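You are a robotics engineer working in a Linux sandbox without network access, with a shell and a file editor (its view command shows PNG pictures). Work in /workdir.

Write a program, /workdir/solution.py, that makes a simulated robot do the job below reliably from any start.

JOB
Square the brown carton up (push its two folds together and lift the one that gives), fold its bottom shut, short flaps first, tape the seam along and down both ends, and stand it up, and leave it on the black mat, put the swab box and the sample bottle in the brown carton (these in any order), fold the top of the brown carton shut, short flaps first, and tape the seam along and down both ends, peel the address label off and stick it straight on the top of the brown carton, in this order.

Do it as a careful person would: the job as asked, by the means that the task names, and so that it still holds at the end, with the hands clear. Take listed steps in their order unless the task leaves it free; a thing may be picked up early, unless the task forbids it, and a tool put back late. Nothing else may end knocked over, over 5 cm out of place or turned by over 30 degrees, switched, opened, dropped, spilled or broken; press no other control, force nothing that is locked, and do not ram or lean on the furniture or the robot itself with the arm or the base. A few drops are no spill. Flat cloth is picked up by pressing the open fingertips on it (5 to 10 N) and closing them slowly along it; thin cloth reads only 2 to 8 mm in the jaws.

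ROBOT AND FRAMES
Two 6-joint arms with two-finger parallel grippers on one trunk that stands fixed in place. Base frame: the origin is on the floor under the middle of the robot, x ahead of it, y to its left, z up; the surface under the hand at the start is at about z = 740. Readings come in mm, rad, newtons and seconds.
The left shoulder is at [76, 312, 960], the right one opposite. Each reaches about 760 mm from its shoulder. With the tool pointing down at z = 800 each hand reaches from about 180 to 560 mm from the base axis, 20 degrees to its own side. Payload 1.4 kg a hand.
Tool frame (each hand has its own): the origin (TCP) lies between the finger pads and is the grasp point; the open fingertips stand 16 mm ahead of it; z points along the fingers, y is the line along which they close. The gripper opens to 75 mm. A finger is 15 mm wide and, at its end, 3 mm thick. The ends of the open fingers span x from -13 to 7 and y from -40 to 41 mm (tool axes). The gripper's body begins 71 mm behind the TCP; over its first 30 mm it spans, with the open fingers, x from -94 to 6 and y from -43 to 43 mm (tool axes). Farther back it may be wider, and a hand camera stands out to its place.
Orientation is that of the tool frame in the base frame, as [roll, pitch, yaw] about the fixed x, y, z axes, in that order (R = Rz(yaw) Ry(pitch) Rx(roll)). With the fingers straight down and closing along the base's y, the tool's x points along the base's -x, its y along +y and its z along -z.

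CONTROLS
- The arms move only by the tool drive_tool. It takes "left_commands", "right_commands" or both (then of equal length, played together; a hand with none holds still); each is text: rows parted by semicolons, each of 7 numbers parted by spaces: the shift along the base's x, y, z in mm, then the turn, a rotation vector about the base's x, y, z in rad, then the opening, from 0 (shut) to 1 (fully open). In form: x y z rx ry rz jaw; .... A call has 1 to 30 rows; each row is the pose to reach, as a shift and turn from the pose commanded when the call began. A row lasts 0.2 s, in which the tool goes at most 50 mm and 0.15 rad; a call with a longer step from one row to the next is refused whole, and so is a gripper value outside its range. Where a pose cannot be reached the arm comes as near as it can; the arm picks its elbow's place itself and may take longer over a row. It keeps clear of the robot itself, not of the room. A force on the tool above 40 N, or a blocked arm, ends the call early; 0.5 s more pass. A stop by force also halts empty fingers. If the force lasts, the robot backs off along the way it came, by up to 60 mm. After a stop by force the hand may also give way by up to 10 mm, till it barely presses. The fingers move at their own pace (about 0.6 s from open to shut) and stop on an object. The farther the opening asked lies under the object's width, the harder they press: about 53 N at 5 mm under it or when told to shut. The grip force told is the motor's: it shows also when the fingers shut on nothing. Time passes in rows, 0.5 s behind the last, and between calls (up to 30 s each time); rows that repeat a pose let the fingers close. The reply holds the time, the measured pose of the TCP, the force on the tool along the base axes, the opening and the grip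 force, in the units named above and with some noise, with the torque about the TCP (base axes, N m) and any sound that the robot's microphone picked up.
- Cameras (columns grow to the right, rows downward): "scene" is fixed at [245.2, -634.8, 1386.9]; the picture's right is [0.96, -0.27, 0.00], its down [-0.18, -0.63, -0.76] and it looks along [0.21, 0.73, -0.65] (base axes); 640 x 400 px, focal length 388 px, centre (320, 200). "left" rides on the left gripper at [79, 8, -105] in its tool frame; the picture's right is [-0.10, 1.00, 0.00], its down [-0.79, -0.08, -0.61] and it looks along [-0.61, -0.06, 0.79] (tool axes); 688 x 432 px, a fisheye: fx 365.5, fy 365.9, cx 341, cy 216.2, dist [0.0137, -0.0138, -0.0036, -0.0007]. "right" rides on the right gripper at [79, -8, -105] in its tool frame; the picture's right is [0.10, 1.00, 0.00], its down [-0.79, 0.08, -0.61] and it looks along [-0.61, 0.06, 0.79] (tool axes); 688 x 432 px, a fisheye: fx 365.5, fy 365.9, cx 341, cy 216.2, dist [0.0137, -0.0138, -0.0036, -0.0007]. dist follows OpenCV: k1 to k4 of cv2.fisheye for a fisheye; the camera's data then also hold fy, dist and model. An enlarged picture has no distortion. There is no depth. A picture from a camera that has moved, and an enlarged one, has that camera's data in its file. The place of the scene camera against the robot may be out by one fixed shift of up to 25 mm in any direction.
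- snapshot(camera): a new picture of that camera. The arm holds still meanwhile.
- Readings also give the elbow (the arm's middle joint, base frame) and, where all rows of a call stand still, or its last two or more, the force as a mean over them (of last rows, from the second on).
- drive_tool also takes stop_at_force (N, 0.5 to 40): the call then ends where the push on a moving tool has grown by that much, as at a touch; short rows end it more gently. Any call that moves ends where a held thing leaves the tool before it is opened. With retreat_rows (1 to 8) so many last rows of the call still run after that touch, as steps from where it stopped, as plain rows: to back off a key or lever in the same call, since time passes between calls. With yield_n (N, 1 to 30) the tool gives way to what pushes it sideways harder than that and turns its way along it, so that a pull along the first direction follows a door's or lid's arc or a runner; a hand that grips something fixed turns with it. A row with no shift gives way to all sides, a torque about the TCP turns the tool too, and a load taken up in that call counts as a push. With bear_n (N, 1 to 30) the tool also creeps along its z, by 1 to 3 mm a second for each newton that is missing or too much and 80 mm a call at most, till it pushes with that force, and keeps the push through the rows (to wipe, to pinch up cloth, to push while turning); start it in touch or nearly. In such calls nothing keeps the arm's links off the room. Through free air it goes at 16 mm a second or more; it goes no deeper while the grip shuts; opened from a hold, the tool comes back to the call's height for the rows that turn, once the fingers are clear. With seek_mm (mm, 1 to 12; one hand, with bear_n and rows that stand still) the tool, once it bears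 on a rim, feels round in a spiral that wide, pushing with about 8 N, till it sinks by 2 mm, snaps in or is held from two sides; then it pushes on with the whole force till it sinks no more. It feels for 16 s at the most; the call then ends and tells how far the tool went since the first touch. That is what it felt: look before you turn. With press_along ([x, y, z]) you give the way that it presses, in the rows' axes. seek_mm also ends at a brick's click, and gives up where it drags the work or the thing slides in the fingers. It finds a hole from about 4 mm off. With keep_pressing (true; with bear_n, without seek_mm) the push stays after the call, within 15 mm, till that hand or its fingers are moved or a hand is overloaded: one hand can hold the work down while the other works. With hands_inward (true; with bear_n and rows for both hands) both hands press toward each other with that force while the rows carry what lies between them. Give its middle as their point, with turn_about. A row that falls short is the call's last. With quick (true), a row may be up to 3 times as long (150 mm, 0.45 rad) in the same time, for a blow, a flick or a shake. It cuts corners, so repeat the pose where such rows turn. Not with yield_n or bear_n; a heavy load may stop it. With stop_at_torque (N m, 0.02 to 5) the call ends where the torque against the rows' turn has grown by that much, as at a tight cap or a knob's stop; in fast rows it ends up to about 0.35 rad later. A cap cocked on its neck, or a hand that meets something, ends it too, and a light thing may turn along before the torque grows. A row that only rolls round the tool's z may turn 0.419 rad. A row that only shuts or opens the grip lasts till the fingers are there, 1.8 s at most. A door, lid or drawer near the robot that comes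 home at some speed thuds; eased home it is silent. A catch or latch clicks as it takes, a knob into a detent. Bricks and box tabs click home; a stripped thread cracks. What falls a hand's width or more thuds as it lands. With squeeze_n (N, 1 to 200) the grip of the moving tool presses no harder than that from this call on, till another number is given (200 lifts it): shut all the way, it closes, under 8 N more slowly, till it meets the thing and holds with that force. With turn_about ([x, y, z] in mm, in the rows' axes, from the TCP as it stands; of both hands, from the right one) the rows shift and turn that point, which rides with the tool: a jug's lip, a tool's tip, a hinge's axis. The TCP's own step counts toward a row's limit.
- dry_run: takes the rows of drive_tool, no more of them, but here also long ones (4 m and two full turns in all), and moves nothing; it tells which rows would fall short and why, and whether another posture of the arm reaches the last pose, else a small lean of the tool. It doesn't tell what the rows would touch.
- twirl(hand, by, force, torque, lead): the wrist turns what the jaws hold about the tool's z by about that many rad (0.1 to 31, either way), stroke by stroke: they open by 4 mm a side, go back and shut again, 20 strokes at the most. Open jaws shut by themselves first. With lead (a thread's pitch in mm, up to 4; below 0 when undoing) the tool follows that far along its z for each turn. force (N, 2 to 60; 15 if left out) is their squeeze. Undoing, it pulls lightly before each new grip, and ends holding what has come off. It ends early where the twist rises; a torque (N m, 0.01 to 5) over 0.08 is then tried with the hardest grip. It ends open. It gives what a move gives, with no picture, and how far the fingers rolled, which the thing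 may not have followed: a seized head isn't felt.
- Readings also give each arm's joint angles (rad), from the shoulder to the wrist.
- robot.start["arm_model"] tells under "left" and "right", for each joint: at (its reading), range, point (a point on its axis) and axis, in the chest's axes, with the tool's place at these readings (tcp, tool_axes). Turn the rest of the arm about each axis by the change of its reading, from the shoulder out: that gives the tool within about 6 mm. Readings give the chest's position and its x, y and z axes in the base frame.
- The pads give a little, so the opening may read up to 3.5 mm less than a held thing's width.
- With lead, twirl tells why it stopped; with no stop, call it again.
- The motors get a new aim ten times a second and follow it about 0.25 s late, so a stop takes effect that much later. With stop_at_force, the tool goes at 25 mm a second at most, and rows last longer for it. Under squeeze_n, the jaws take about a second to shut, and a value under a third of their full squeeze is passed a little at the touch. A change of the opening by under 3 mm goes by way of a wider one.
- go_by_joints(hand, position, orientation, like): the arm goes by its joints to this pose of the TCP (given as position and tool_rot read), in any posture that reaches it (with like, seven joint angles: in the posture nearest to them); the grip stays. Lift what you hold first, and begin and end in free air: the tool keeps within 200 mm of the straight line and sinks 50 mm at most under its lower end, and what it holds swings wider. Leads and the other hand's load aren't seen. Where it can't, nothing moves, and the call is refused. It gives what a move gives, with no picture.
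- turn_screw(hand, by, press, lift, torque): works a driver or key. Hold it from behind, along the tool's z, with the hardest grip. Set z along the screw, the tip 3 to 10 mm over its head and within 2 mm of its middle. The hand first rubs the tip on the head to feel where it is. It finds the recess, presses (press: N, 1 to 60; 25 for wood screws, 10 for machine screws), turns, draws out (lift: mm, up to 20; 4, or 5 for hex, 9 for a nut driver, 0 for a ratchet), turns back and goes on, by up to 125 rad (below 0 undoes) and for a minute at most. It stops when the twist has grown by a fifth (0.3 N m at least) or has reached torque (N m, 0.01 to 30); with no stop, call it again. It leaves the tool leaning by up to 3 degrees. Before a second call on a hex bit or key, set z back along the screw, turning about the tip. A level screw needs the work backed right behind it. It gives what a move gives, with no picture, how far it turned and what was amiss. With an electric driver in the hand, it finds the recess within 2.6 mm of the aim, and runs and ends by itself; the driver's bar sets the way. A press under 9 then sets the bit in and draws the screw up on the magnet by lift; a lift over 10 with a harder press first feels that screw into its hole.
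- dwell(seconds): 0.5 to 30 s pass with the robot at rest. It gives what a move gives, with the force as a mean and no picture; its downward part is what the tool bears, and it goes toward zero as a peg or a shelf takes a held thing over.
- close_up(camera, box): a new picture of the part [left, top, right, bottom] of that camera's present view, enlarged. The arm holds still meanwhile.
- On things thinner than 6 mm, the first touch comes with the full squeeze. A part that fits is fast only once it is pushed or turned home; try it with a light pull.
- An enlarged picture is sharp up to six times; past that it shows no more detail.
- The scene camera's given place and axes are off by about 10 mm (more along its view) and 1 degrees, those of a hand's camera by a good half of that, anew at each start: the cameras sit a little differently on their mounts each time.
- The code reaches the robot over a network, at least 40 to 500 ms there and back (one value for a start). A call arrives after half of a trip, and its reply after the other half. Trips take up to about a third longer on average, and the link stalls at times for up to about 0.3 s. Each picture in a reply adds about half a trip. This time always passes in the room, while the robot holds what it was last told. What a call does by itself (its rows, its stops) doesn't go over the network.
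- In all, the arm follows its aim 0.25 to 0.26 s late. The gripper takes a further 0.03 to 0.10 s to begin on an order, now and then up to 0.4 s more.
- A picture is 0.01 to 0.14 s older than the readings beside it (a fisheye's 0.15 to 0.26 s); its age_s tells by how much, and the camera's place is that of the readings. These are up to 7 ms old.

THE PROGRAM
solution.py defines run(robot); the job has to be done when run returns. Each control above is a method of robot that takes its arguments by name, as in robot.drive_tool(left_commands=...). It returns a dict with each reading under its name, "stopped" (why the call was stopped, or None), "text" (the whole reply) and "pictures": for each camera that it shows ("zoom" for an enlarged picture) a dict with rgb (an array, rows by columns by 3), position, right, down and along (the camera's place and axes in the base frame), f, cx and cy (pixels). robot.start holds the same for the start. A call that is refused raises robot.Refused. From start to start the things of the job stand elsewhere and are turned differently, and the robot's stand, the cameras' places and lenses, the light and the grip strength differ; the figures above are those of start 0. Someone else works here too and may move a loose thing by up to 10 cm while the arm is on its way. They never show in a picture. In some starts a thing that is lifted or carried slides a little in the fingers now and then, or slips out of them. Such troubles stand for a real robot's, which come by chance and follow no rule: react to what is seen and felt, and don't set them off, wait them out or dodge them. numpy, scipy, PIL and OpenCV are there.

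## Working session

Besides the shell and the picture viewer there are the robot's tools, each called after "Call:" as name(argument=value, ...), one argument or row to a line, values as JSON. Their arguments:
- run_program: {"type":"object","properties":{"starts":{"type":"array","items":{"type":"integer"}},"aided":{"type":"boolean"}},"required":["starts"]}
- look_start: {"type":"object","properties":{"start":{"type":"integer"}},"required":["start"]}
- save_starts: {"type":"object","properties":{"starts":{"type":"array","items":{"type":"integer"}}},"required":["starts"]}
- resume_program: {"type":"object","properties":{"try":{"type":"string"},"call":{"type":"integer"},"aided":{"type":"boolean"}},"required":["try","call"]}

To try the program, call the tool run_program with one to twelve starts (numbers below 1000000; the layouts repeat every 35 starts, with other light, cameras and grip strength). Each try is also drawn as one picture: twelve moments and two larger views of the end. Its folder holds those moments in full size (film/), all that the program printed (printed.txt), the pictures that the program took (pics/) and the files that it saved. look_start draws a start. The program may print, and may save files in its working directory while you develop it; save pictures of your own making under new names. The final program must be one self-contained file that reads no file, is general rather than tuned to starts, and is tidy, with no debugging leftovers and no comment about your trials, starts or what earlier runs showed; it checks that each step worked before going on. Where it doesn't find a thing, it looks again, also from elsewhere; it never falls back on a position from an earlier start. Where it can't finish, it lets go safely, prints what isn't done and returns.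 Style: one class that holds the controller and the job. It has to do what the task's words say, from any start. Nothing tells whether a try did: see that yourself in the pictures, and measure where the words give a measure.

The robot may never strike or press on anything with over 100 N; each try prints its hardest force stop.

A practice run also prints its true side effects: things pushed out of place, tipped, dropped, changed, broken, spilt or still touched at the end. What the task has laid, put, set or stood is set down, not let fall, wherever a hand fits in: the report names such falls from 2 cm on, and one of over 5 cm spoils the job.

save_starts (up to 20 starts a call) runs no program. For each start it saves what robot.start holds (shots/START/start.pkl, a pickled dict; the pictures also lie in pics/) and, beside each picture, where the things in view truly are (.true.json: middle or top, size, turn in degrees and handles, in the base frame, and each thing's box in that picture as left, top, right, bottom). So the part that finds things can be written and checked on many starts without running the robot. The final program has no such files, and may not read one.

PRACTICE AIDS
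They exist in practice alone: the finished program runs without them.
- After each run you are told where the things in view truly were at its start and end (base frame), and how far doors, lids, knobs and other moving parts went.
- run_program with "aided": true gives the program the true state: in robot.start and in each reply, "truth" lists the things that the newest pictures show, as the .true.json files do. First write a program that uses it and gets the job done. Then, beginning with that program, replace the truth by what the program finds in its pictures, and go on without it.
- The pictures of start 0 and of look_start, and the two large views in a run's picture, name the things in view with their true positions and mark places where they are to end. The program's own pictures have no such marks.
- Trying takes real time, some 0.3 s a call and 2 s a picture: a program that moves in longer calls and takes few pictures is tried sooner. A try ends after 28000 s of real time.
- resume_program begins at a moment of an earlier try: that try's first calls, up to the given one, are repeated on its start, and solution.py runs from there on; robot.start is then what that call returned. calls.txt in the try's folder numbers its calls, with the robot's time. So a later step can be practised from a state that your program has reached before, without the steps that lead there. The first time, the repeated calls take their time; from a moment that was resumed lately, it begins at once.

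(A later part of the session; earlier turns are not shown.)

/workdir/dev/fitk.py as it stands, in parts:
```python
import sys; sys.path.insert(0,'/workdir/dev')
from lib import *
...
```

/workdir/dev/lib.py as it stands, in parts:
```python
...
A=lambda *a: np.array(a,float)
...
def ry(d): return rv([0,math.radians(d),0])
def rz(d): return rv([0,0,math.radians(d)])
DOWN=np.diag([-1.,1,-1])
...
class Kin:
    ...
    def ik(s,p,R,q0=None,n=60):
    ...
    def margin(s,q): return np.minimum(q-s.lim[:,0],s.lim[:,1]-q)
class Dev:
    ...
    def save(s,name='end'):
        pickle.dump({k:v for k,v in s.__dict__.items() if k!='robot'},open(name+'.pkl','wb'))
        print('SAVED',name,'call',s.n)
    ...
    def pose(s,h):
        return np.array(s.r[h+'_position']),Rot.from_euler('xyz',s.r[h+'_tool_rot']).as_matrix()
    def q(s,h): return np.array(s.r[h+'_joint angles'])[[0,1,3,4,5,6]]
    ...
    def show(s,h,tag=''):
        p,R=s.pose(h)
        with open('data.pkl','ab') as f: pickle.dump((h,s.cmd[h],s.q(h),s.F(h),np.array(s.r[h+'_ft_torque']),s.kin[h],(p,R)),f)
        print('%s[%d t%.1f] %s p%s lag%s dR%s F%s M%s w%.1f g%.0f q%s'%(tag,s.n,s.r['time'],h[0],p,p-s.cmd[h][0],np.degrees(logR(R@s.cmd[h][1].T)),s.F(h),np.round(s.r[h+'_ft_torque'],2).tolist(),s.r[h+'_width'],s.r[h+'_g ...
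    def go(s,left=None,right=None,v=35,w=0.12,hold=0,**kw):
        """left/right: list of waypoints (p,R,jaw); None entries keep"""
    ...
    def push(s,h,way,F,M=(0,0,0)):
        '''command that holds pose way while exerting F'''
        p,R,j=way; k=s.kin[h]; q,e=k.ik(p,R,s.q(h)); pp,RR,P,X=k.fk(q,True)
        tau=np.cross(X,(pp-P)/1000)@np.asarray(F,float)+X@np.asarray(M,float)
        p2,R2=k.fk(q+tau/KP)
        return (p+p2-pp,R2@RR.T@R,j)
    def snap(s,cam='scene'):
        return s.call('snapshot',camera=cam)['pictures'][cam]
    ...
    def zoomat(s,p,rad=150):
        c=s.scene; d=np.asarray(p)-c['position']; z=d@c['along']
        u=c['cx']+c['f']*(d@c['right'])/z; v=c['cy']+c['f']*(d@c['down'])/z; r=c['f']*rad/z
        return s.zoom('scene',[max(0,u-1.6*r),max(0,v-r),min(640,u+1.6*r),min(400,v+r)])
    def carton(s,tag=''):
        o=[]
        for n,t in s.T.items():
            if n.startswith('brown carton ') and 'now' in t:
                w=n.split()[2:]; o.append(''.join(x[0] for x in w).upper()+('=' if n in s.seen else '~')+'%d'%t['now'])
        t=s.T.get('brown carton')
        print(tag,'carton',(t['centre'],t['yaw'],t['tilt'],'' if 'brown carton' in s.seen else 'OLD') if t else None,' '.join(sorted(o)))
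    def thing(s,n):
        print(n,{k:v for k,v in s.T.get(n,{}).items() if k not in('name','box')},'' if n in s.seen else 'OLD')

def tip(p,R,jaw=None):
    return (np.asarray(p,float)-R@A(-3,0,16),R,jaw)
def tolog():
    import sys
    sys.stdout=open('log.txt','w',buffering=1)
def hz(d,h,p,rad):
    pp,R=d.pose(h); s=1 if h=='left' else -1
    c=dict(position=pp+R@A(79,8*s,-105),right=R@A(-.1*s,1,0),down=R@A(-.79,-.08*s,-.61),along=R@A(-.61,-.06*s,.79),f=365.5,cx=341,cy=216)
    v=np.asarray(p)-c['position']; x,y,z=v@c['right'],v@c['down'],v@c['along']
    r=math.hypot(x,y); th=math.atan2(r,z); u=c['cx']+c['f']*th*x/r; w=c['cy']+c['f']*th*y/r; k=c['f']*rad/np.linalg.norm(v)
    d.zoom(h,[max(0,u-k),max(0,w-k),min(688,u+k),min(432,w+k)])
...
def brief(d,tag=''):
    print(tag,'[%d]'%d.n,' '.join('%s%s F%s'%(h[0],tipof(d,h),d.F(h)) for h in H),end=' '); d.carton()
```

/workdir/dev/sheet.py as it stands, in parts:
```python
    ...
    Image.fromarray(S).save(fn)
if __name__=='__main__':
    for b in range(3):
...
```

View /workdir/view/a.png

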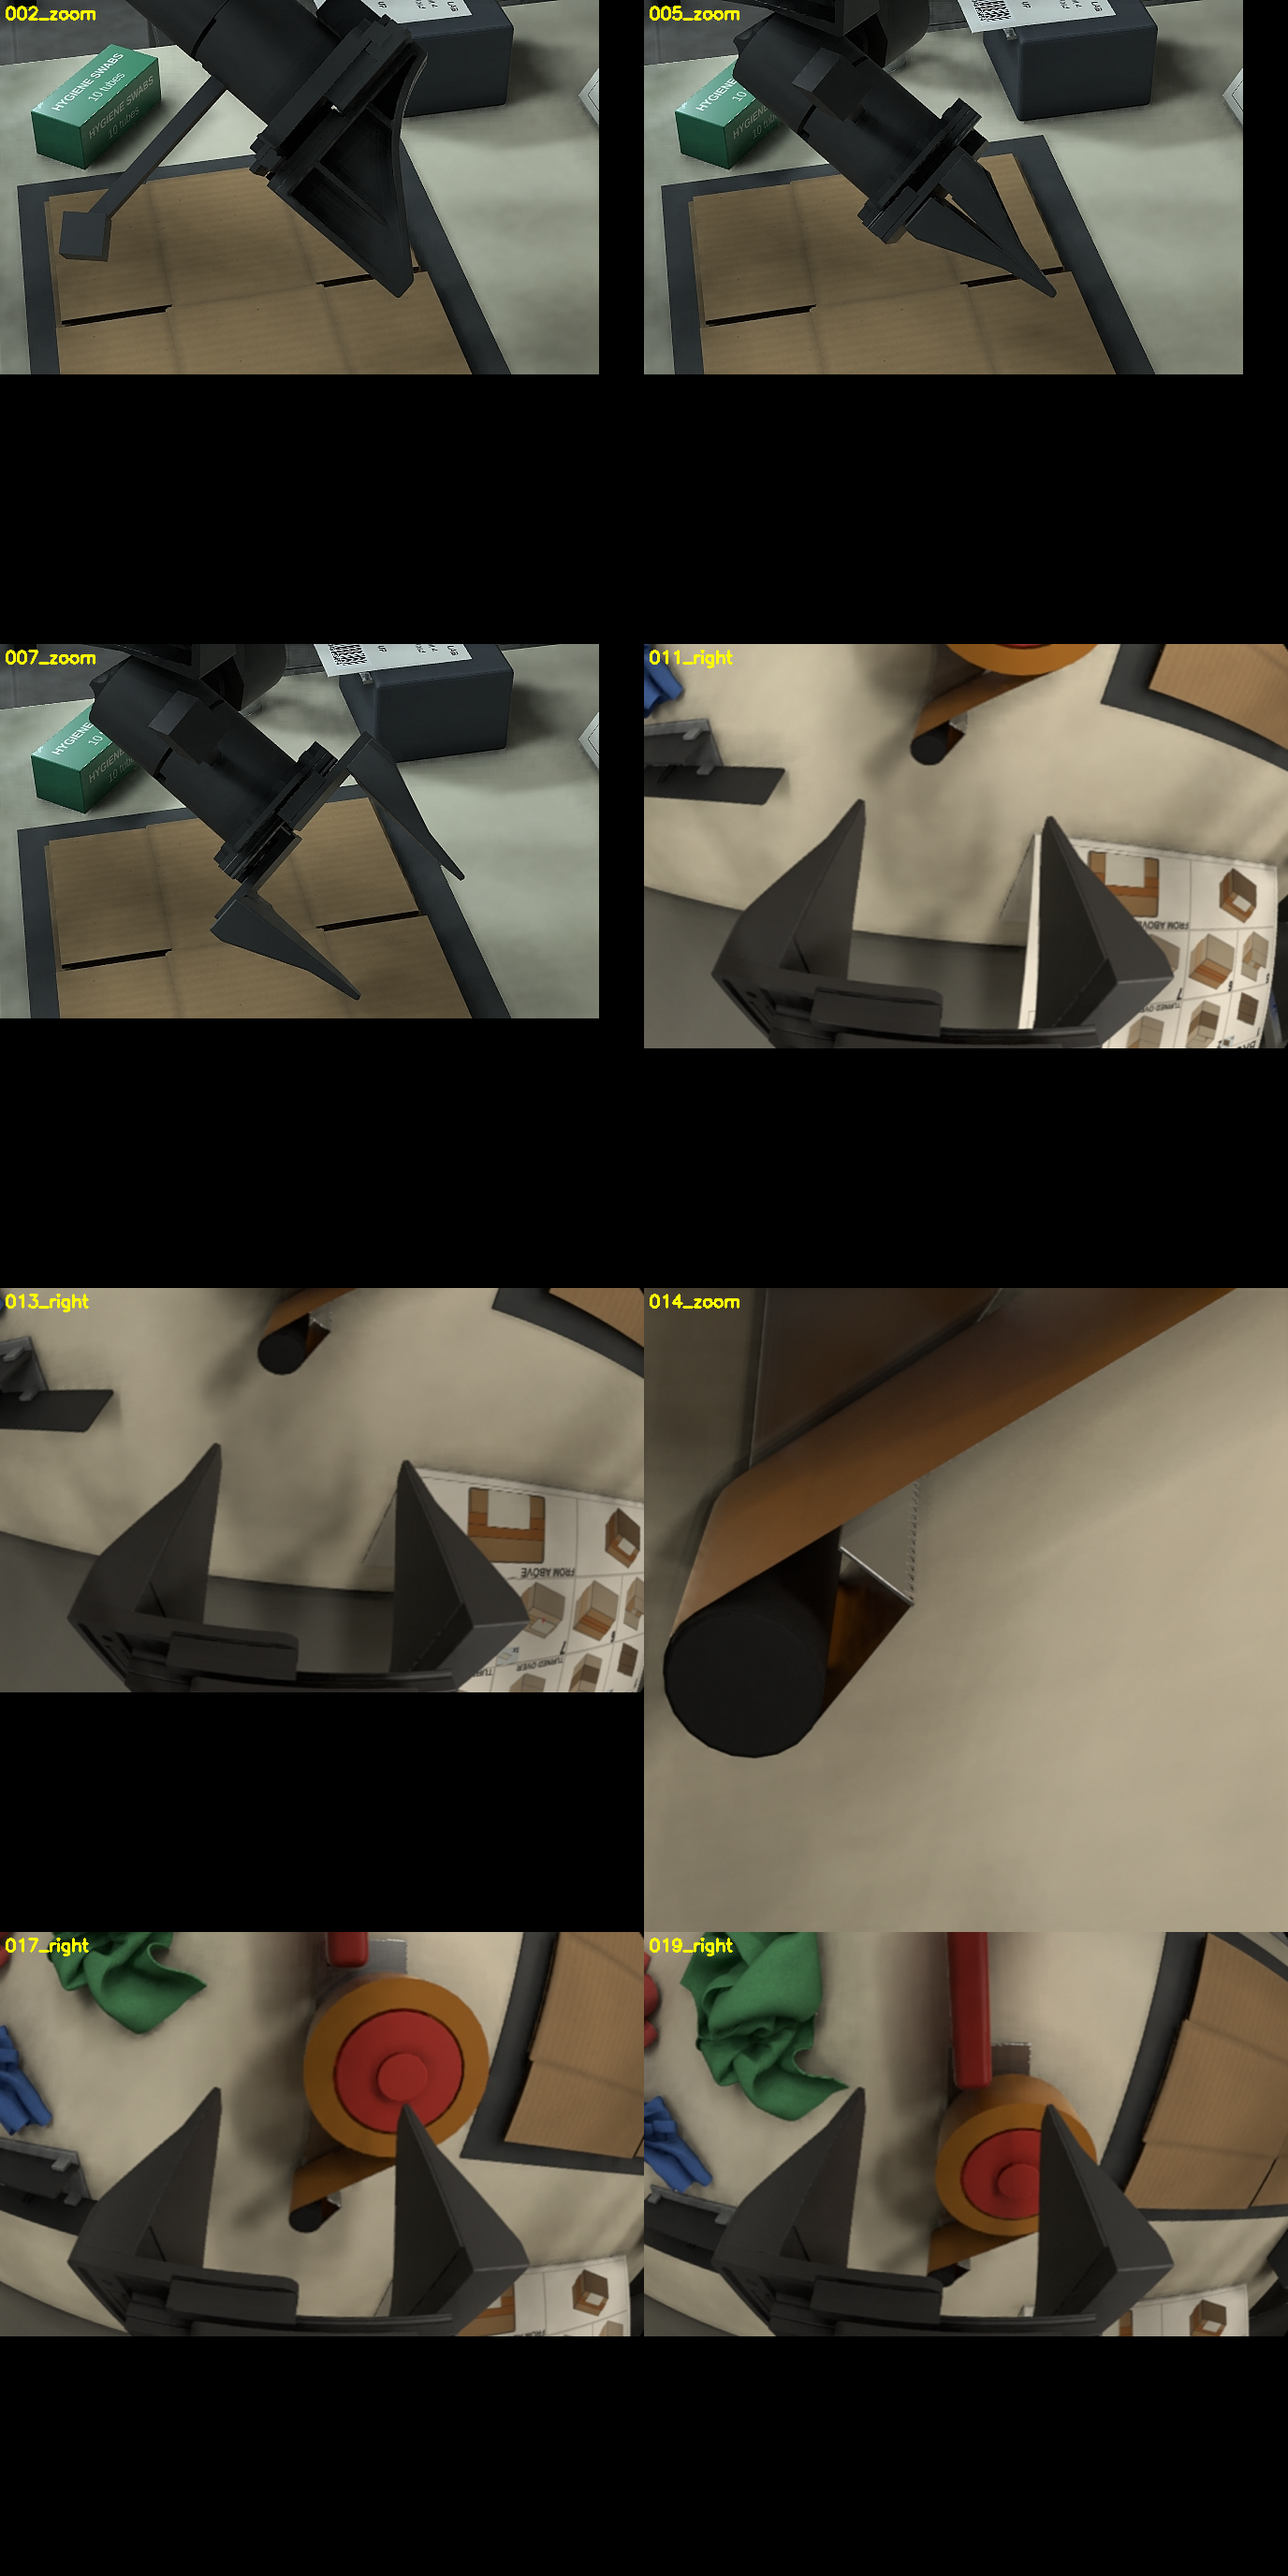

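```bash
cd /workdir; cat runs/017_start3/log.txt; cat runs/017_start3/pics/002_zoom.json; cat > dev/rect.py <<'E'
import sys,json,pickle,cv2,numpy as np
sys.path.insert(0,'/workdir/dev')
from lib import *
def rect(png,org,ax,ay,w,h,s=3):
    c=json.load(open(png[:-4]+'.json')); im=cv2.imread(png)
    us,vs=np.meshgrid(np.arange(w[0],w[1],1/s),np.arange(h[0],h[1],1/s))
    P=org+us[...,None]*ax+vs[...,None]*ay-np.array(c['position'])
    z=P@np.array(c['along']); u=c['cx']+c['f']*(P@np.array(c['right']))/z; v=c['cy']+c['f']*(P@np.array(c['down']))/z
    o=cv2.remap(im,u.astype('f4'),v.astype('f4'),cv2.INTER_CUBIC)
    o=np.clip(255*(o/255.)**.6,0,255).astype('u1')
    for a in range(int(np.ceil(w[0]/20))*20,w[1],20):
        x=int((a-w[0])*s); cv2.line(o,(x,0),(x,o.shape[0]),(0,255,255) if a==0 else (160,160,0),1); cv2.putText(o,str(a),(x+2,12),0,.4,(0,0,255),1)
    for a in range(int(np.ceil(h[0]/20))*20,h[1],20):
        x=int((a-h[0])*s); cv2.line(o,(0,x),(o.shape[1],x),(0,255,255) if a==0 else (160,160,0),1); cv2.putText(o,str(a),(2,x-2),0,.4,(0,0,255),1)
    return o
if __name__=='__main__':
    R0='/workdir/runs/017_start3/'
    p,R=pickle.load(open(R0+'pose2.pkl','rb'))
    a=rect(R0+'pics/002_zoom.png',p,R[:,0],R[:,2],(-110,110),(-170,40),2.5)
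    p,R=pickle.load(open(R0+'pose5.pkl' if os.path.exists(R0+'pose5.pkl') else R0+'pose4.pkl','rb'))
    b=rect(R0+'pics/005_zoom.png',p,R[:,1],R[:,2],(-80,80),(-170,40),2.5)
    c=rect(R0+'pics/007_zoom.png',p,R[:,1],R[:,2],(-80,80),(-170,40),2.5)
    cv2.imwrite('/workdir/view/a.png',np.hstack([a,b,c]))
E
python3 dev/rect.py; ls runs/017_start3
```

```text
(np.float64(0.47747426443478913), array([[-0.8,  0.2,  0.6],
       [-0.3,  0.7, -0.6],
       [-0.6, -0.6, -0.5]]), array([0.8, 0.6, 1.5, 0.9, 2.6, 0.7]))
[1 t4.2] r p[ 429.2 -128.2  901.2] lag[-0.8  1.8  1.2] dR[ 0.5  0.1 -0.2] F[-0.2 -0.3  1.5] M[0.04, 0.0, -0.02] w0.0 g39 q[0.76, 0.64, 1.53, 0.94, 2.62, 0.71]
(np.float64(0.48032546332828874), array([[-0.2, -0.8,  0.6],
       [-0.7, -0.3, -0.6],
       [ 0.6, -0.6, -0.5]]), array([ 0.8,  0.8,  1.6,  0.9,  2.6, -0.7]))
[3 t10.7] r p[ 430.2 -129.9  900. ] lag[0.2 0.1 0. ] dR[ 0.   0.1 -0.1] F[-1.1 -1.7 -0.1] M[-0.03, 0.0, -0.01] w0.0 g40 q[0.83, 0.76, 1.57, 0.91, 2.62, -0.72]
[5 t12.9] r p[ 430.6 -129.7  900.3] lag[0.6 0.3 0.3] dR[-0.  0. -0.] F[-0.2  1.1  0.3] M[-0.01, 0.0, 0.0] w75.1 g0 q[0.83, 0.76, 1.57, 0.91, 2.62, -0.72]
red tape gun {'centre': [414.0, -296.0, 769.0], 'size': [307.0, 125.0, 58.0], 'yaw': 10.0, 'tilt': 0, 'foot_top_z': [740.0, 798.0], 'handles': [[325.0, -329.0, 769.0]]} 
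{"position": [283.8, -608.3, 1353.6], "right": [0.9741, -0.226, 0.0], "down": [-0.1339, -0.5771, -0.8056], "along": [0.1821, 0.7848, -0.5924], "f": 1422.7, "cx": 340.9, "cy": 138.9, "age_s": 0.11}calls.txt
data.pkl
film
film.png
log.txt
pics
pose2.pkl
pose4.pkl
pose6.pkl
printed.txt
solution.py
```

View /workdir/view/a.png

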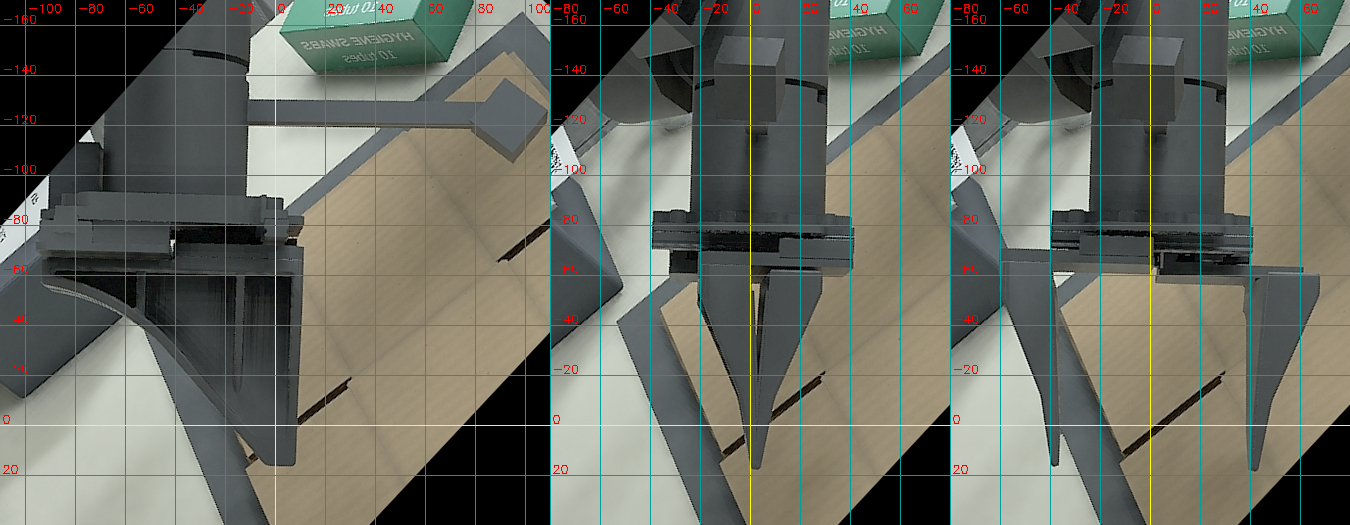

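```bash
cd /workdir
cat runs/017_start3/pics/017_right.json; echo; cat > dev/rect.py <<'E'
import sys,json,pickle,cv2,numpy as np
sys.path.insert(0,'/workdir/dev')
from lib import *
def proj(c,P):
    P=np.asarray(P,float)-np.array(c['position'])
    x,y,z=P@np.array(c['right']),P@np.array(c['down']),P@np.array(c['along'])
    if c.get('dist') is not None and c.get('model')=='fisheye':
        r=np.hypot(x,y)+1e-9; t=np.arctan2(r,z); k=c['dist']; td=t*(1+k[0]*t**2+k[1]*t**4+k[2]*t**6+k[3]*t**8)
        return c['cx']+c['f']*td*x/r, c['cy']+c.get('fy',c['f'])*td*y/r
    return c['cx']+c['f']*x/z,c['cy']+c.get('fy',c['f'])*y/z
def rect(png,org,ax,ay,w,h,s=3,g=20):
    c=json.load(open(png[:-4]+'.json')); im=cv2.imread(png)
    us,vs=np.meshgrid(np.arange(w[0],w[1],1/s),np.arange(h[0],h[1],1/s))
    u,v=proj(c,org+us[...,None]*ax+vs[...,None]*ay)
    o=cv2.remap(im,u.astype('f4'),v.astype('f4'),cv2.INTER_CUBIC)
    o=np.clip(255*(o/255.)**.7,0,255).astype('u1')
    for a in range(int(np.ceil(w[0]/g))*g,w[1],g):
        x=int((a-w[0])*s); cv2.line(o,(x,0),(x,o.shape[0]),(0,255,255) if a==0 else (160,160,0),1); cv2.putText(o,str(a),(x+2,12),0,.4,(0,0,255),1)
    for a in range(int(np.ceil(h[0]/g))*g,h[1],g):
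        x=int((a-h[0])*s); cv2.line(o,(0,x),(o.shape[1],x),(0,255,255) if a==0 else (160,160,0),1); cv2.putText(o,str(a),(2,x-2),0,.4,(0,0,255),1)
    return o
E
python3 - <<'E'
import sys; sys.path.insert(0,'/workdir/dev')
from rect import *
R0='/workdir/runs/017_start3/pics/'
G=rz(10)
a=rect(R0+'017_right.png',A(414,-296,794),G[:,0],-G[:,1],(-170,180),(-80,80),2)
b=rect(R0+'019_right.png',A(414,-296,785),G[:,0],-G[:,1],(-170,180),(-80,80),2)
c=rect(R0+'014_zoom.png',A(414,-296,794),G[:,0],-G[:,1],(60,200),(-30,98),5,10)
cv2.imwrite('/workdir/view/a.png',np.hstack([np.vstack([a,b]),c]))
E
```

```text
{"position": [391.7, -336.2, 976.9], "right": [-0.0975, 0.9951, 0.0163], "down": [0.8787, 0.0784, 0.4709], "along": [0.4672, 0.0602, -0.8821], "f": 365.5, "cx": 341.0, "cy": 216.2, "fy": 365.9, "dist": [0.0137, -0.0138, -0.0036, -0.0007], "model": "fisheye", "age_s": 0.216}
```

View /workdir/view/a.png

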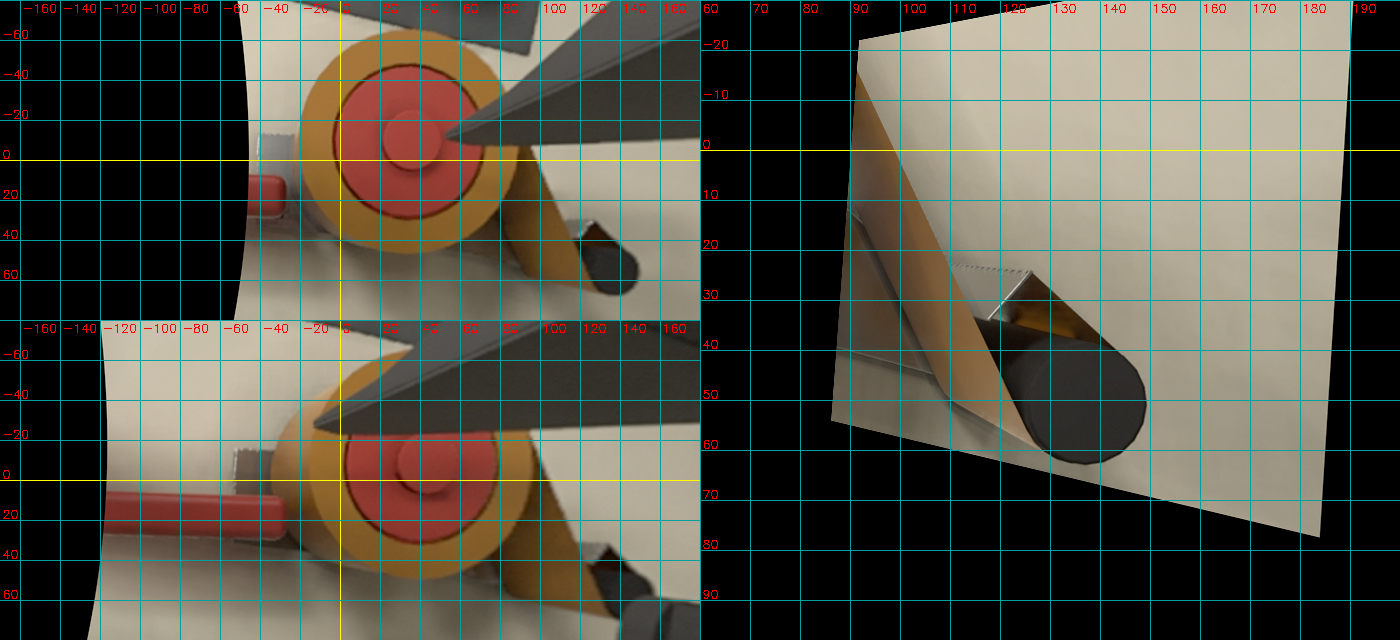

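```bash
cd /workdir
tail -8 runs/014_start3/log.txt | cut -c1-250
cat > solution.py <<'E'
import sys; sys.path.insert(0,'/workdir/dev')
from lib import *
def run(robot):
    tolog()
    d=Dev(robot,'/workdir/runs/014_start3/held.pkl')
    brief(d); d.show('left'); d.show('right')
    G=rz(10); C=A(414,-296,769)
    p=C+G@A(-75,-17,-3); R=G@DOWN
    pr,Rr=d.pose('right')
    d.go(right=[(A(*pr[:2],max(pr[2],930)),Rr,0),(p+A(0,0,160),R,.7),(p+A(0,0,40),R,.7)])
    d.go(right=(p,R,.7),v=15,hold=2); d.show('right')
    d.go(right=(p,R,0),hold=6); d.show('right'); d.thing('red tape gun')
    d.go(right=(p+A(0,0,50),R,0),v=10,hold=3); d.show('right'); d.thing('red tape gun')
    d.zoomat(C+A(0,0,40),130); d.snap('right')
    print([ (n,{k:v for k,v in t.items() if k not in('name','box')}) for n,t in d.T.items() if 'tape' in n])
    d.save('gun')
E
```

```text
95 [31] l[380.3 301.  926.7] F[ 0.1 -0.8  0.8] r[381.4  -9.8 884.8] F[2.  2.2 3.5]  carton ([380.0, 69.0, 744.0], -90.0, 0, '') BBF=0 BTF=-1 BW=78 FBF=0 FTF~0 LBF=1 LTF=1 LW=101 RBF=0 RTF=0 RW=101
 [32] l[380.3 301.  926.8] F[-0.6 -0.8 -0.9] r[381.3 -20.8 886.7] F[0.8 1.4 1. ]  carton ([380.0, 69.0, 744.0], -90.0, 0, '') BBF=0 BTF=-1 BW=83 FBF=0 FTF~0 LBF=1 LTF=1 LW=96 RBF=0 RTF=0 RW=96
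 [33] l[380.3 301.  926.8] F[ 0.3 -0.8  0. ] r[380.8 -33.1 889.6] F[2.1 1.6 0.5]  carton ([380.0, 69.0, 744.0], -90.0, 0, '') BBF=0 BTF=-1 BW=89 FBF=0 FTF~0 LBF=1 LTF=1 LW=90 RBF=0 RTF=0 RW=90
 [34] l[380.3 301.  926.8] F[ 0.9 -1.  -0.3] r[381.8 -53.9 895.5] F[2.1 1.7 0.3]  carton ([380.0, 69.0, 744.0], -90.0, 0, '') BBF=0 BTF=-1 BW=94 FBF=0 FTF~0 LBF=1 LTF=1 LW=85 RBF=0 RTF=0 RW=85
 [35] l[380.3 301.  926.8] F[ 0.9 -0.5 -0.5] r[383.1 -94.2 908. ] F[2.2 0.2 0.4]  carton ([380.0, 69.0, 744.0], -90.0, 0, '') BBF=0 BTF=-1 BW=94 FBF~0 FTF~0 LBF=1 LTF=1 LW=85 RBF=0 RTF=0 RW=85
 [36] l[380.3 301.1 927.1] F[-0.2 -0.4  0. ] r[383.  -94.3 908.1] F[ 1.7  1.1 -0.2]  carton ([380.0, 69.0, 744.0], -90.0, 0, '') BBF=0 BTF=-1 BW=94 FBF~0 FTF~0 LBF=1 LTF=1 LW=85 RBF=0 RTF=0 RW=85
 [37] l[380.2 301.3 927.2] F[ 0.6 -0.1 -0.6] r[382.9 -94.4 908.4] F[0.6 0.1 0.8]  carton ([380.0, 69.0, 744.0], -90.0, 0, '') BBF=0 BTF=-1 BW=94 FBF~0 FTF~0 LBF=1 LTF=1 LW=85 RBF=0 RTF=0 RW=85
SAVED held call 38
```

Call:
resume_program(
  try="runs/014_start3",
  call=38,
  aided=true,
)

```text
start 3: the program ran to its end; ended at 107 s after 6 calls; force stops 0; side effects: tape gun is still touched; picture: runs/018_start3/film.png
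truly, at the start (base frame, mm): brown carton middle [380.0, 70.0, 744.0], turned -90.0 degrees; black mat top [385.0, 0.0, 742.0], turned -90.0 degrees; swab box middle [307.0, 259.0, 760.0], turned 50.0 degrees; brown carton inside top [335.0, 70.0, 815.0], turned -90.0 degrees; sample bottle middle [425.0, 329.0, 777.0], turned 29.0 degrees; address label middle [540.0, 275.0, 815.0], turned -90.0 degrees; brown carton back bottom flap middle [294.0, -70.0, 753.0], turned to 0.0 degrees (shut 90.0, open 0.0); brown carton front bottom flap middle [294.0, 70.0, 744.0], turned to 0.0 degrees (shut 90.0, open 0.0); brown carton right bottom flap middle [298.0, -100.0, 746.0], turned to -0.0 degrees (shut 90.0, open 0.0); brown carton left bottom flap middle [298.0, 100.0, 750.0], turned to 0.0 degrees (shut 90.0, open 0.0); brown carton back wall middle [380.0, -70.0, 753.0], turned to 178.0 degrees (shut 90.0, open 0.0); brown carton right wall middle [380.0, -100.0, 746.0], turned to 2.0 degrees (shut 90.0, open 0.0); brown carton left wall middle [380.0, 100.0, 750.0], turned to 2.0 degrees (shut 90.0, open 0.0); brown carton back top flap middle [466.0, -70.0, 753.0], turned to 0.0 degrees (shut 90.0, open 0.0); brown carton left top flap middle [462.0, 100.0, 750.0], turned to 0.0 degrees (shut 90.0, open 0.0); brown carton right top flap middle [462.0, -100.0, 746.0], turned to -0.0 degrees (shut 90.0, open 0.0)
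truly, at the end (base frame, mm): brown carton middle [380.0, 69.0, 744.0], turned -90.0 degrees; black mat top [385.0, 0.0, 742.0], turned -90.0 degrees; swab box middle [307.0, 261.0, 760.0], turned 49.0 degrees; sample bottle middle [425.0, 329.0, 777.0], turned 29.0 degrees; address label middle [540.0, 275.0, 815.0], turned -90.0 degrees; red tape gun middle [408.0, -296.0, 813.0], turned 11.0 degrees; green tea towel middle [358.0, -476.0, 757.0]; brown carton left wall middle [380.0, 165.0, 816.0], turned to 85.1 degrees (shut 90.0, open 0.0); brown carton left bottom flap middle [297.0, 164.0, 816.0], turned to 1.3 degrees (shut 90.0, open 0.0); brown carton left top flap middle [462.0, 164.0, 816.0], turned to 1.3 degrees (shut 90.0, open 0.0); brown carton back wall middle [380.0, 57.0, 887.0], turned to 94.9 degrees (shut 90.0, open 0.0); label feeder middle [566.0, 275.0, 777.0], turned -90.0 degrees; brown carton back bottom flap middle [293.0, 57.0, 887.0], turned to 0.0 degrees (shut 90.0, open 0.0); brown carton back top flap middle [466.0, 57.0, 888.0], turned to -1.3 degrees (shut 90.0, open 0.0); brown carton right bottom flap middle [297.0, -39.0, 815.0], turned to 0.0 degrees (shut 90.0, open 0.0); brown carton right wall middle [380.0, -39.0, 815.0], turned to 85.1 degrees (shut 90.0, open 0.0)
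truly, parts that move: brown carton back bottom flap turns from 90 (shut) to 0 (open) degrees: 0 at the start, 0 to 0 on the way, 0 at the end; brown carton front bottom flap turns from 90 (shut) to 0 (open) degrees: 0 at the start, 0 to 0.2 on the way, 0.2 at the end; brown carton right bottom flap turns from 90 (shut) to 0 (open) degrees: -0 at the start, -0 to -0 on the way, 0 at the end; brown carton left bottom flap turns from 90 (shut) to 0 (open) degrees: 0 at the start, 0 to 1.3 on the way, 1.3 at the end; brown carton back wall turns from 90 (shut) to 0 (open) degrees: 178 at the start, 94.9 to 178 on the way, 94.9 at the end; brown carton right wall turns from 90 (shut) to 0 (open) degrees: 2 at the start, 2 to 85.1 on the way, 85.1 at the end; brown carton left wall turns from 90 (shut) to 0 (open) degrees: 2 at the start, 2 to 85.1 on the way, 85.1 at the end; brown carton back top flap turns from 90 (shut) to 0 (open) degrees: 0 at the start, -1.3 to 0 on the way, -1.3 at the end
```

```bash
cd /workdir; W=400 C=2 S=1 ./last
```

```text
/workdir/runs/018_start3
 [38] l[380.3 301.2 927.1] F[0.4 0.5 0.6] r[382.7 -94.3 908.9] F[-0.1 -0.1 -0.4]  carton ([380.0, 69.0, 744.0], -90.0, 0, '') BBF=0 BTF=-1 BW=94 FBF=0 FTF~0 LBF=1 LTF=1 LW=85 RBF=0 RTF=0 RW=85
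[38 t96.4] l p[377.3 301.2 943.1] lag[ 0.3  1.2 -2.9] dR[-0.2 -0.2  0.2] F[0.4 0.5 0.6] M[-0.02, -0.03, -0.01] w0.2 g41 q[-0.01, 0.35, 1.56, 1.23, 1.57, -0.0]
[38 t96.4] r p[379.5 -97.8 924.5] lag[ 0.9  0.3 -0.7] dR[-0.  -0.1 -0.1] F[-0.1 -0.1 -0.4] M[-0.04, -0.01, -0.03] w0.2 g41 q[0.43, 0.47, 1.48, 1.09, 1.37, 0.45]
[40 t101.4] r p[ 343.  -324.7  766.6] lag[-0.1  1.1  0.6] dR[ 0.3 -0.1 -0.1] F[-0.1  0.1  0.4] M[0.01, 0.03, -0.01] w52.1 g0 q[-0.06, 0.52, 2.09, 0.52, 1.57, -0.23]
[41 t103.8] r p[ 342.9 -324.6  766.5] lag[-0.2  1.2  0.5] dR[ 0.2  0.  -0.3] F[0.5 0.8 0.2] M[0.09, 0.06, -0.07] w21.9 g53 q[-0.05, 0.52, 2.09, 0.53, 1.57, -0.22]
red tape gun {'centre': [414.0, -296.0, 769.0], 'size': [307.0, 125.0, 58.0], 'yaw': 10.0, 'tilt': 0, 'foot_top_z': [740.0, 798.0], 'handles': [[325.0, -329.0, 769.0]]} 
[42 t106.1] r p[ 337.9 -325.7  813.9] lag[-5.2  0.1 -2.1] dR[0.  1.3 0.1] F[ 0.6  0.5 -5.6] M[-0.1, 0.41, -0.01] w21.9 g53 q[-0.06, 0.41, 2.04, 0.72, 1.57, -0.23]
red tape gun {'centre': [408.0, -296.0, 813.0], 'size': [307.0, 125.0, 58.0], 'yaw': 11.0, 'tilt': 2, 'foot_top_z': [778.0, 848.0], 'handles': [[319.0, -330.0, 817.0]]} 
[('red tape gun', {'centre': [408.0, -296.0, 813.0], 'size': [307.0, 125.0, 58.0], 'yaw': 11.0, 'tilt': 2, 'foot_top_z': [778.0, 848.0], 'handles': [[319.0, -330.0, 817.0]]})]
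SAVED gun call 44
```

View /workdir/view/a.png

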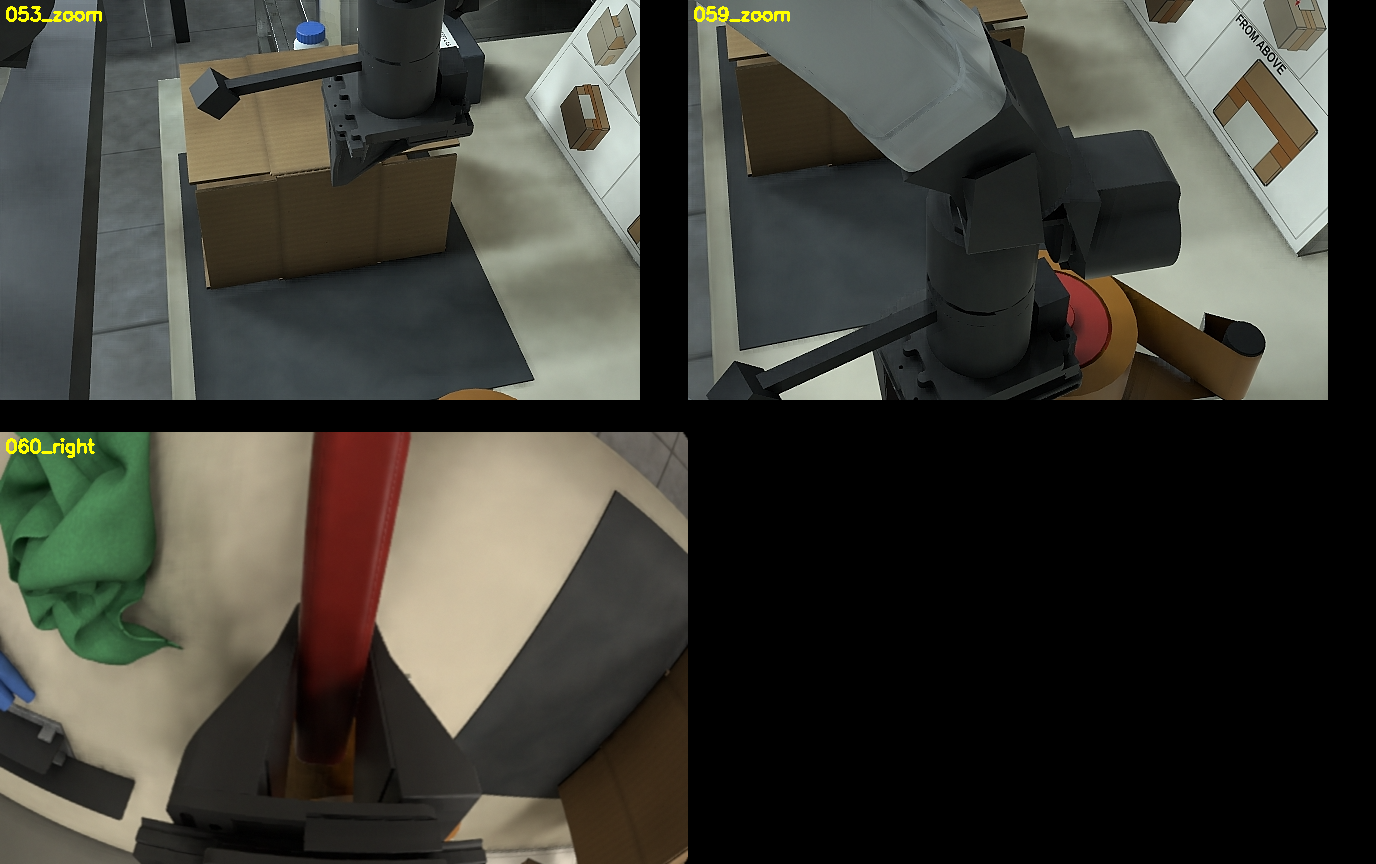

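```bash
cd /workdir; cat >> dev/lib.py <<'E'
GRIP=A(-75,-17,-3); ROLLER=A(141,-50,0)
def gun(P,G,jaw=0): return (np.asarray(P,float)+G@(GRIP-ROLLER),G@DOWN,jaw)
def roller(d,h='right'):
    p,R=d.pose(h); G=R@DOWN.T; return p-G@(GRIP-ROLLER)
def other(d,skip=('brown carton','black mat','swab','sample','green','blue','red tea')):
    for n,t in d.T.items():
        if n in d.seen and not n.startswith(skip): print('   T',n,{k:v for k,v in t.items() if k not in('name','box','size','handles')})
E
cat > solution.py <<'E'
import sys; sys.path.insert(0,'/workdir/dev')
from lib import *
def run(robot):
    tolog()
    d=Dev(robot,'/workdir/runs/018_start3/gun.pkl')
    RL=rz(-10)@DOWN
    d.go(left=[tip((380,100,940),RL,0),tip((400,-36,905),RL,0)])
    d.go(left=d.push('left',tip((400,-36,888),RL,0),(0,0,-14)),v=8,hold=2); brief(d)
    G=rz(100); W=A(0,0,5)
    def at(x,y,F=0,G=G): return d.push('right',gun((x,y,815),G),W+A(0,F,0),np.cross((G@(ROLLER-GRIP))/1000,(0,F,0))+np.cross(G@A(.085,0,0),W))
    d.go(right=[gun((480,-200,830),rz(50)),at(345,-110),at(345,-62)],hold=2); print(roller(d)); d.show('right')
    hz(d,'left',(360,-50,830),70)
    d.go(right=at(345,-51,4),v=5,hold=2); print(roller(d)); d.show('right'); d.carton()
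    hz(d,'left',(360,-50,830),70)
    for x in(360,390,420):
        d.go(right=at(x,-51,4),v=6,hold=2); print(roller(d)); d.show('right'); d.carton()
    hz(d,'left',(380,-50,830),70); other(d)
    d.save('rolled')
    d.go(right=at(430,-75,0),v=6,hold=2); print(roller(d)); d.show('right'); d.carton()
    hz(d,'left',(380,-50,830),70); d.zoomat((380,-50,815),100)
E
```

```text
(no output)
```

Call:
resume_program(
  try="runs/018_start3",
  call=44,
  aided=true,
)

```text
start 3: the program crashed; ended at 110 s after 1 calls; force stops 0; side effects: tape gun is still touched; picture: runs/019_start3/film.png
truly, at the start (base frame, mm): brown carton middle [380.0, 70.0, 744.0], turned -90.0 degrees; black mat top [385.0, 0.0, 742.0], turned -90.0 degrees; swab box middle [307.0, 259.0, 760.0], turned 50.0 degrees; brown carton inside top [335.0, 70.0, 815.0], turned -90.0 degrees; sample bottle middle [425.0, 329.0, 777.0], turned 29.0 degrees; address label middle [540.0, 275.0, 815.0], turned -90.0 degrees; brown carton back bottom flap middle [294.0, -70.0, 753.0], turned to 0.0 degrees (shut 90.0, open 0.0); brown carton front bottom flap middle [294.0, 70.0, 744.0], turned to 0.0 degrees (shut 90.0, open 0.0); brown carton right bottom flap middle [298.0, -100.0, 746.0], turned to -0.0 degrees (shut 90.0, open 0.0); brown carton left bottom flap middle [298.0, 100.0, 750.0], turned to 0.0 degrees (shut 90.0, open 0.0); brown carton back wall middle [380.0, -70.0, 753.0], turned to 178.0 degrees (shut 90.0, open 0.0); brown carton right wall middle [380.0, -100.0, 746.0], turned to 2.0 degrees (shut 90.0, open 0.0); brown carton left wall middle [380.0, 100.0, 750.0], turned to 2.0 degrees (shut 90.0, open 0.0); brown carton back top flap middle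 [466.0, -70.0, 753.0], turned to 0.0 degrees (shut 90.0, open 0.0); brown carton left top flap middle [462.0, 100.0, 750.0], turned to 0.0 degrees (shut 90.0, open 0.0); brown carton right top flap middle [462.0, -100.0, 746.0], turned to -0.0 degrees (shut 90.0, open 0.0)
truly, at the end (base frame, mm): brown carton middle [380.0, 69.0, 744.0], turned -90.0 degrees; black mat top [385.0, 0.0, 742.0], turned -90.0 degrees; swab box middle [307.0, 261.0, 760.0], turned 49.0 degrees; sample bottle middle [425.0, 329.0, 777.0], turned 29.0 degrees; address label middle [540.0, 275.0, 815.0], turned -90.0 degrees; brown carton back wall middle [380.0, 57.0, 887.0], turned to 94.9 degrees (shut 90.0, open 0.0); red tape gun middle [408.0, -296.0, 813.0], turned 11.0 degrees; brown carton back top flap middle [466.0, 57.0, 888.0], turned to -1.3 degrees (shut 90.0, open 0.0); brown carton back bottom flap middle [293.0, 57.0, 887.0], turned to 0.0 degrees (shut 90.0, open 0.0); brown carton right wall middle [380.0, -39.0, 815.0], turned to 85.1 degrees (shut 90.0, open 0.0); brown carton right top flap middle [462.0, -39.0, 815.0], turned to 0.3 degrees (shut 90.0, open 0.0); brown carton right bottom flap middle [297.0, -39.0, 815.0], turned to 0.0 degrees (shut 90.0, open 0.0); green tea towel middle [358.0, -476.0, 757.0]; brown carton left wall middle [380.0, 165.0, 816.0], turned to 85.1 degrees (shut 90.0, open 0.0); brown carton left top flap middle [462.0, 164.0, 816.0], turned to 1.3 degrees (shut 90.0, open 0.0); brown carton front top flap middle [466.0, 69.0, 744.0], turned to 0.1 degrees (shut 90.0, open 0.0)
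truly, parts that move: brown carton back bottom flap turns from 90 (shut) to 0 (open) degrees: 0 at the start, 0 to 0 on the way, 0 at the end; brown carton front bottom flap turns from 90 (shut) to 0 (open) degrees: 0 at the start, 0 to 0.2 on the way, 0.2 at the end; brown carton right bottom flap turns from 90 (shut) to 0 (open) degrees: -0 at the start, -0 to -0 on the way, 0 at the end; brown carton left bottom flap turns from 90 (shut) to 0 (open) degrees: 0 at the start, 0 to 1.3 on the way, 1.3 at the end; brown carton back wall turns from 90 (shut) to 0 (open) degrees: 178 at the start, 94.9 to 178 on the way, 94.9 at the end; brown carton right wall turns from 90 (shut) to 0 (open) degrees: 2 at the start, 2 to 85.1 on the way, 85.1 at the end; brown carton left wall turns from 90 (shut) to 0 (open) degrees: 2 at the start, 2 to 85.1 on the way, 85.1 at the end; brown carton back top flap turns from 90 (shut) to 0 (open) degrees: 0 at the start, -1.3 to 0 on the way, -1.3 at the end
Traceback (most recent call last):
  File "solution.py", line 7, in run
    d.go(left=[tip((380,100,940),RL,0),tip((400,-36,905),RL,0)])
    ~~~~^^^^^^^^^^^^^^^^^^^^^^^^^^^^^^^^^^^^^^^^^^^^^^^^^^^^^^^^
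  File "/workdir/dev/lib.py", line 121, in go
    if r['stopped']=='reach' and getattr(s,'strict',1): raise RuntimeError('reach')
                                                        ^^^^^^^^^^^^^^^^^^^^^^^^^^^
RuntimeError: reach
```

```bash
cd /workdir; W=250 C=3 S=.7 K=5 ./last
```

```text
/workdir/runs/019_start3
   [45] left hand out of reach, approached as far as the arm can: row 10 (row 10: joint 4 at its end (1 is at the shoulder); short by 16.0 mm and 0.0 rad)
```

View /workdir/view/a.png

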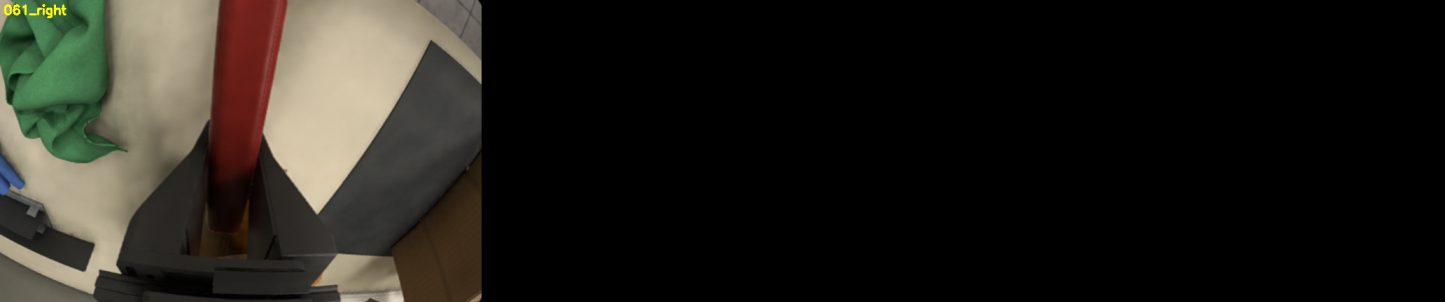

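```bash
cd /workdir; cat > dev/reach.py <<'E'
import sys; sys.path.insert(0,'/workdir/dev')
from lib import *
st=pickle.load(open('/workdir/runs/018_start3/gun.pkl','rb')); K=st['kin']
k=K['left']
if __name__=='__main__':
    print(k.pt,k.ax.round(2),k.at,k.tcp,k.R.round(2),k.lim.round(2),sep='\n')
    for z in (750,800,850,900,950,1000,1050):
        o=[]
        for th in (-20,0,20,40,60,90):
            ok=[]
            for r in range(100,800,10):
                q,e=k.ik(A(60+r,300,z),ry(-th)@DOWN,A(0,.5,1.6,.8,1.57,0))
                if e<1 and k.margin(q).min()>.03: ok.append(r)
            o.append('%3d:%s'%(th,'%3d-%3d'%(ok[0],ok[-1]) if ok else '   -   '))
        print(z,' | '.join(o))
E
python3 dev/reach.py
```

```text
[[  60.   300.   919.1]
 [  79.6  296.1  960. ]
 [ 109.7  290.1 1222.2]
 [ 357.   240.7 1215. ]
 [ 395.7  233.  1141. ]
 [ 356.9  240.8 1105.7]]
[[ 0.   0.  -1. ]
 [ 0.2  1.   0. ]
 [ 0.2  1.   0. ]
 [ 0.2  1.   0. ]
 [ 1.  -0.2 -0. ]
 [ 0.  -0.   1. ]]
[0.2 0.1 1.7 1.3 1.6 0.2]
[312.9 241.2 974.7]
[[-1.  0. -0.]
 [ 0.  1.  0.]
 [ 0.  0. -1.]]
[[-2.6  3. ]
 [-1.5  2.1]
 [ 0.   3. ]
 [-1.5  1.5]
 [ 0.   3.1]
 [-2.1  2.1]]
750 -20:100-400 |   0:100-490 |  20:150-570 |  40:240-650 |  60:330-720 |  90:590-750
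800 -20:100-390 |   0:100-480 |  20:110-570 |  40:220-650 |  60:300-720 |  90:570-760
850 -20:100-360 |   0:100-470 |  20:100-560 |  40:120-640 |  60:290-720 |  90:540-770
900 -20:100-320 |   0:100-450 |  20:100-540 |  40:100-630 |  60:190-710 |  90:480-770
950 -20:100-240 |   0:100-410 |  20:100-520 |  40:100-610 |  60:160-700 |  90:350-770
1000 -20:   -    |   0:110-340 |  20:100-490 |  40:100-590 |  60:120-680 |  90:300-770
1050 -20:   -    |   0:   -    |  20:120-440 |  40:100-560 |  60:100-660 |  90:230-760
```

```bash
cd /workdir
python3 - <<'E'
s=open('/workdir/solution.py').read()
s=s.replace("RL=rz(-10)@DOWN","RL=rz(-25)@ry(-15)@DOWN")
open('/workdir/solution.py','w').write(s)
E
```

```text
(no output)
```

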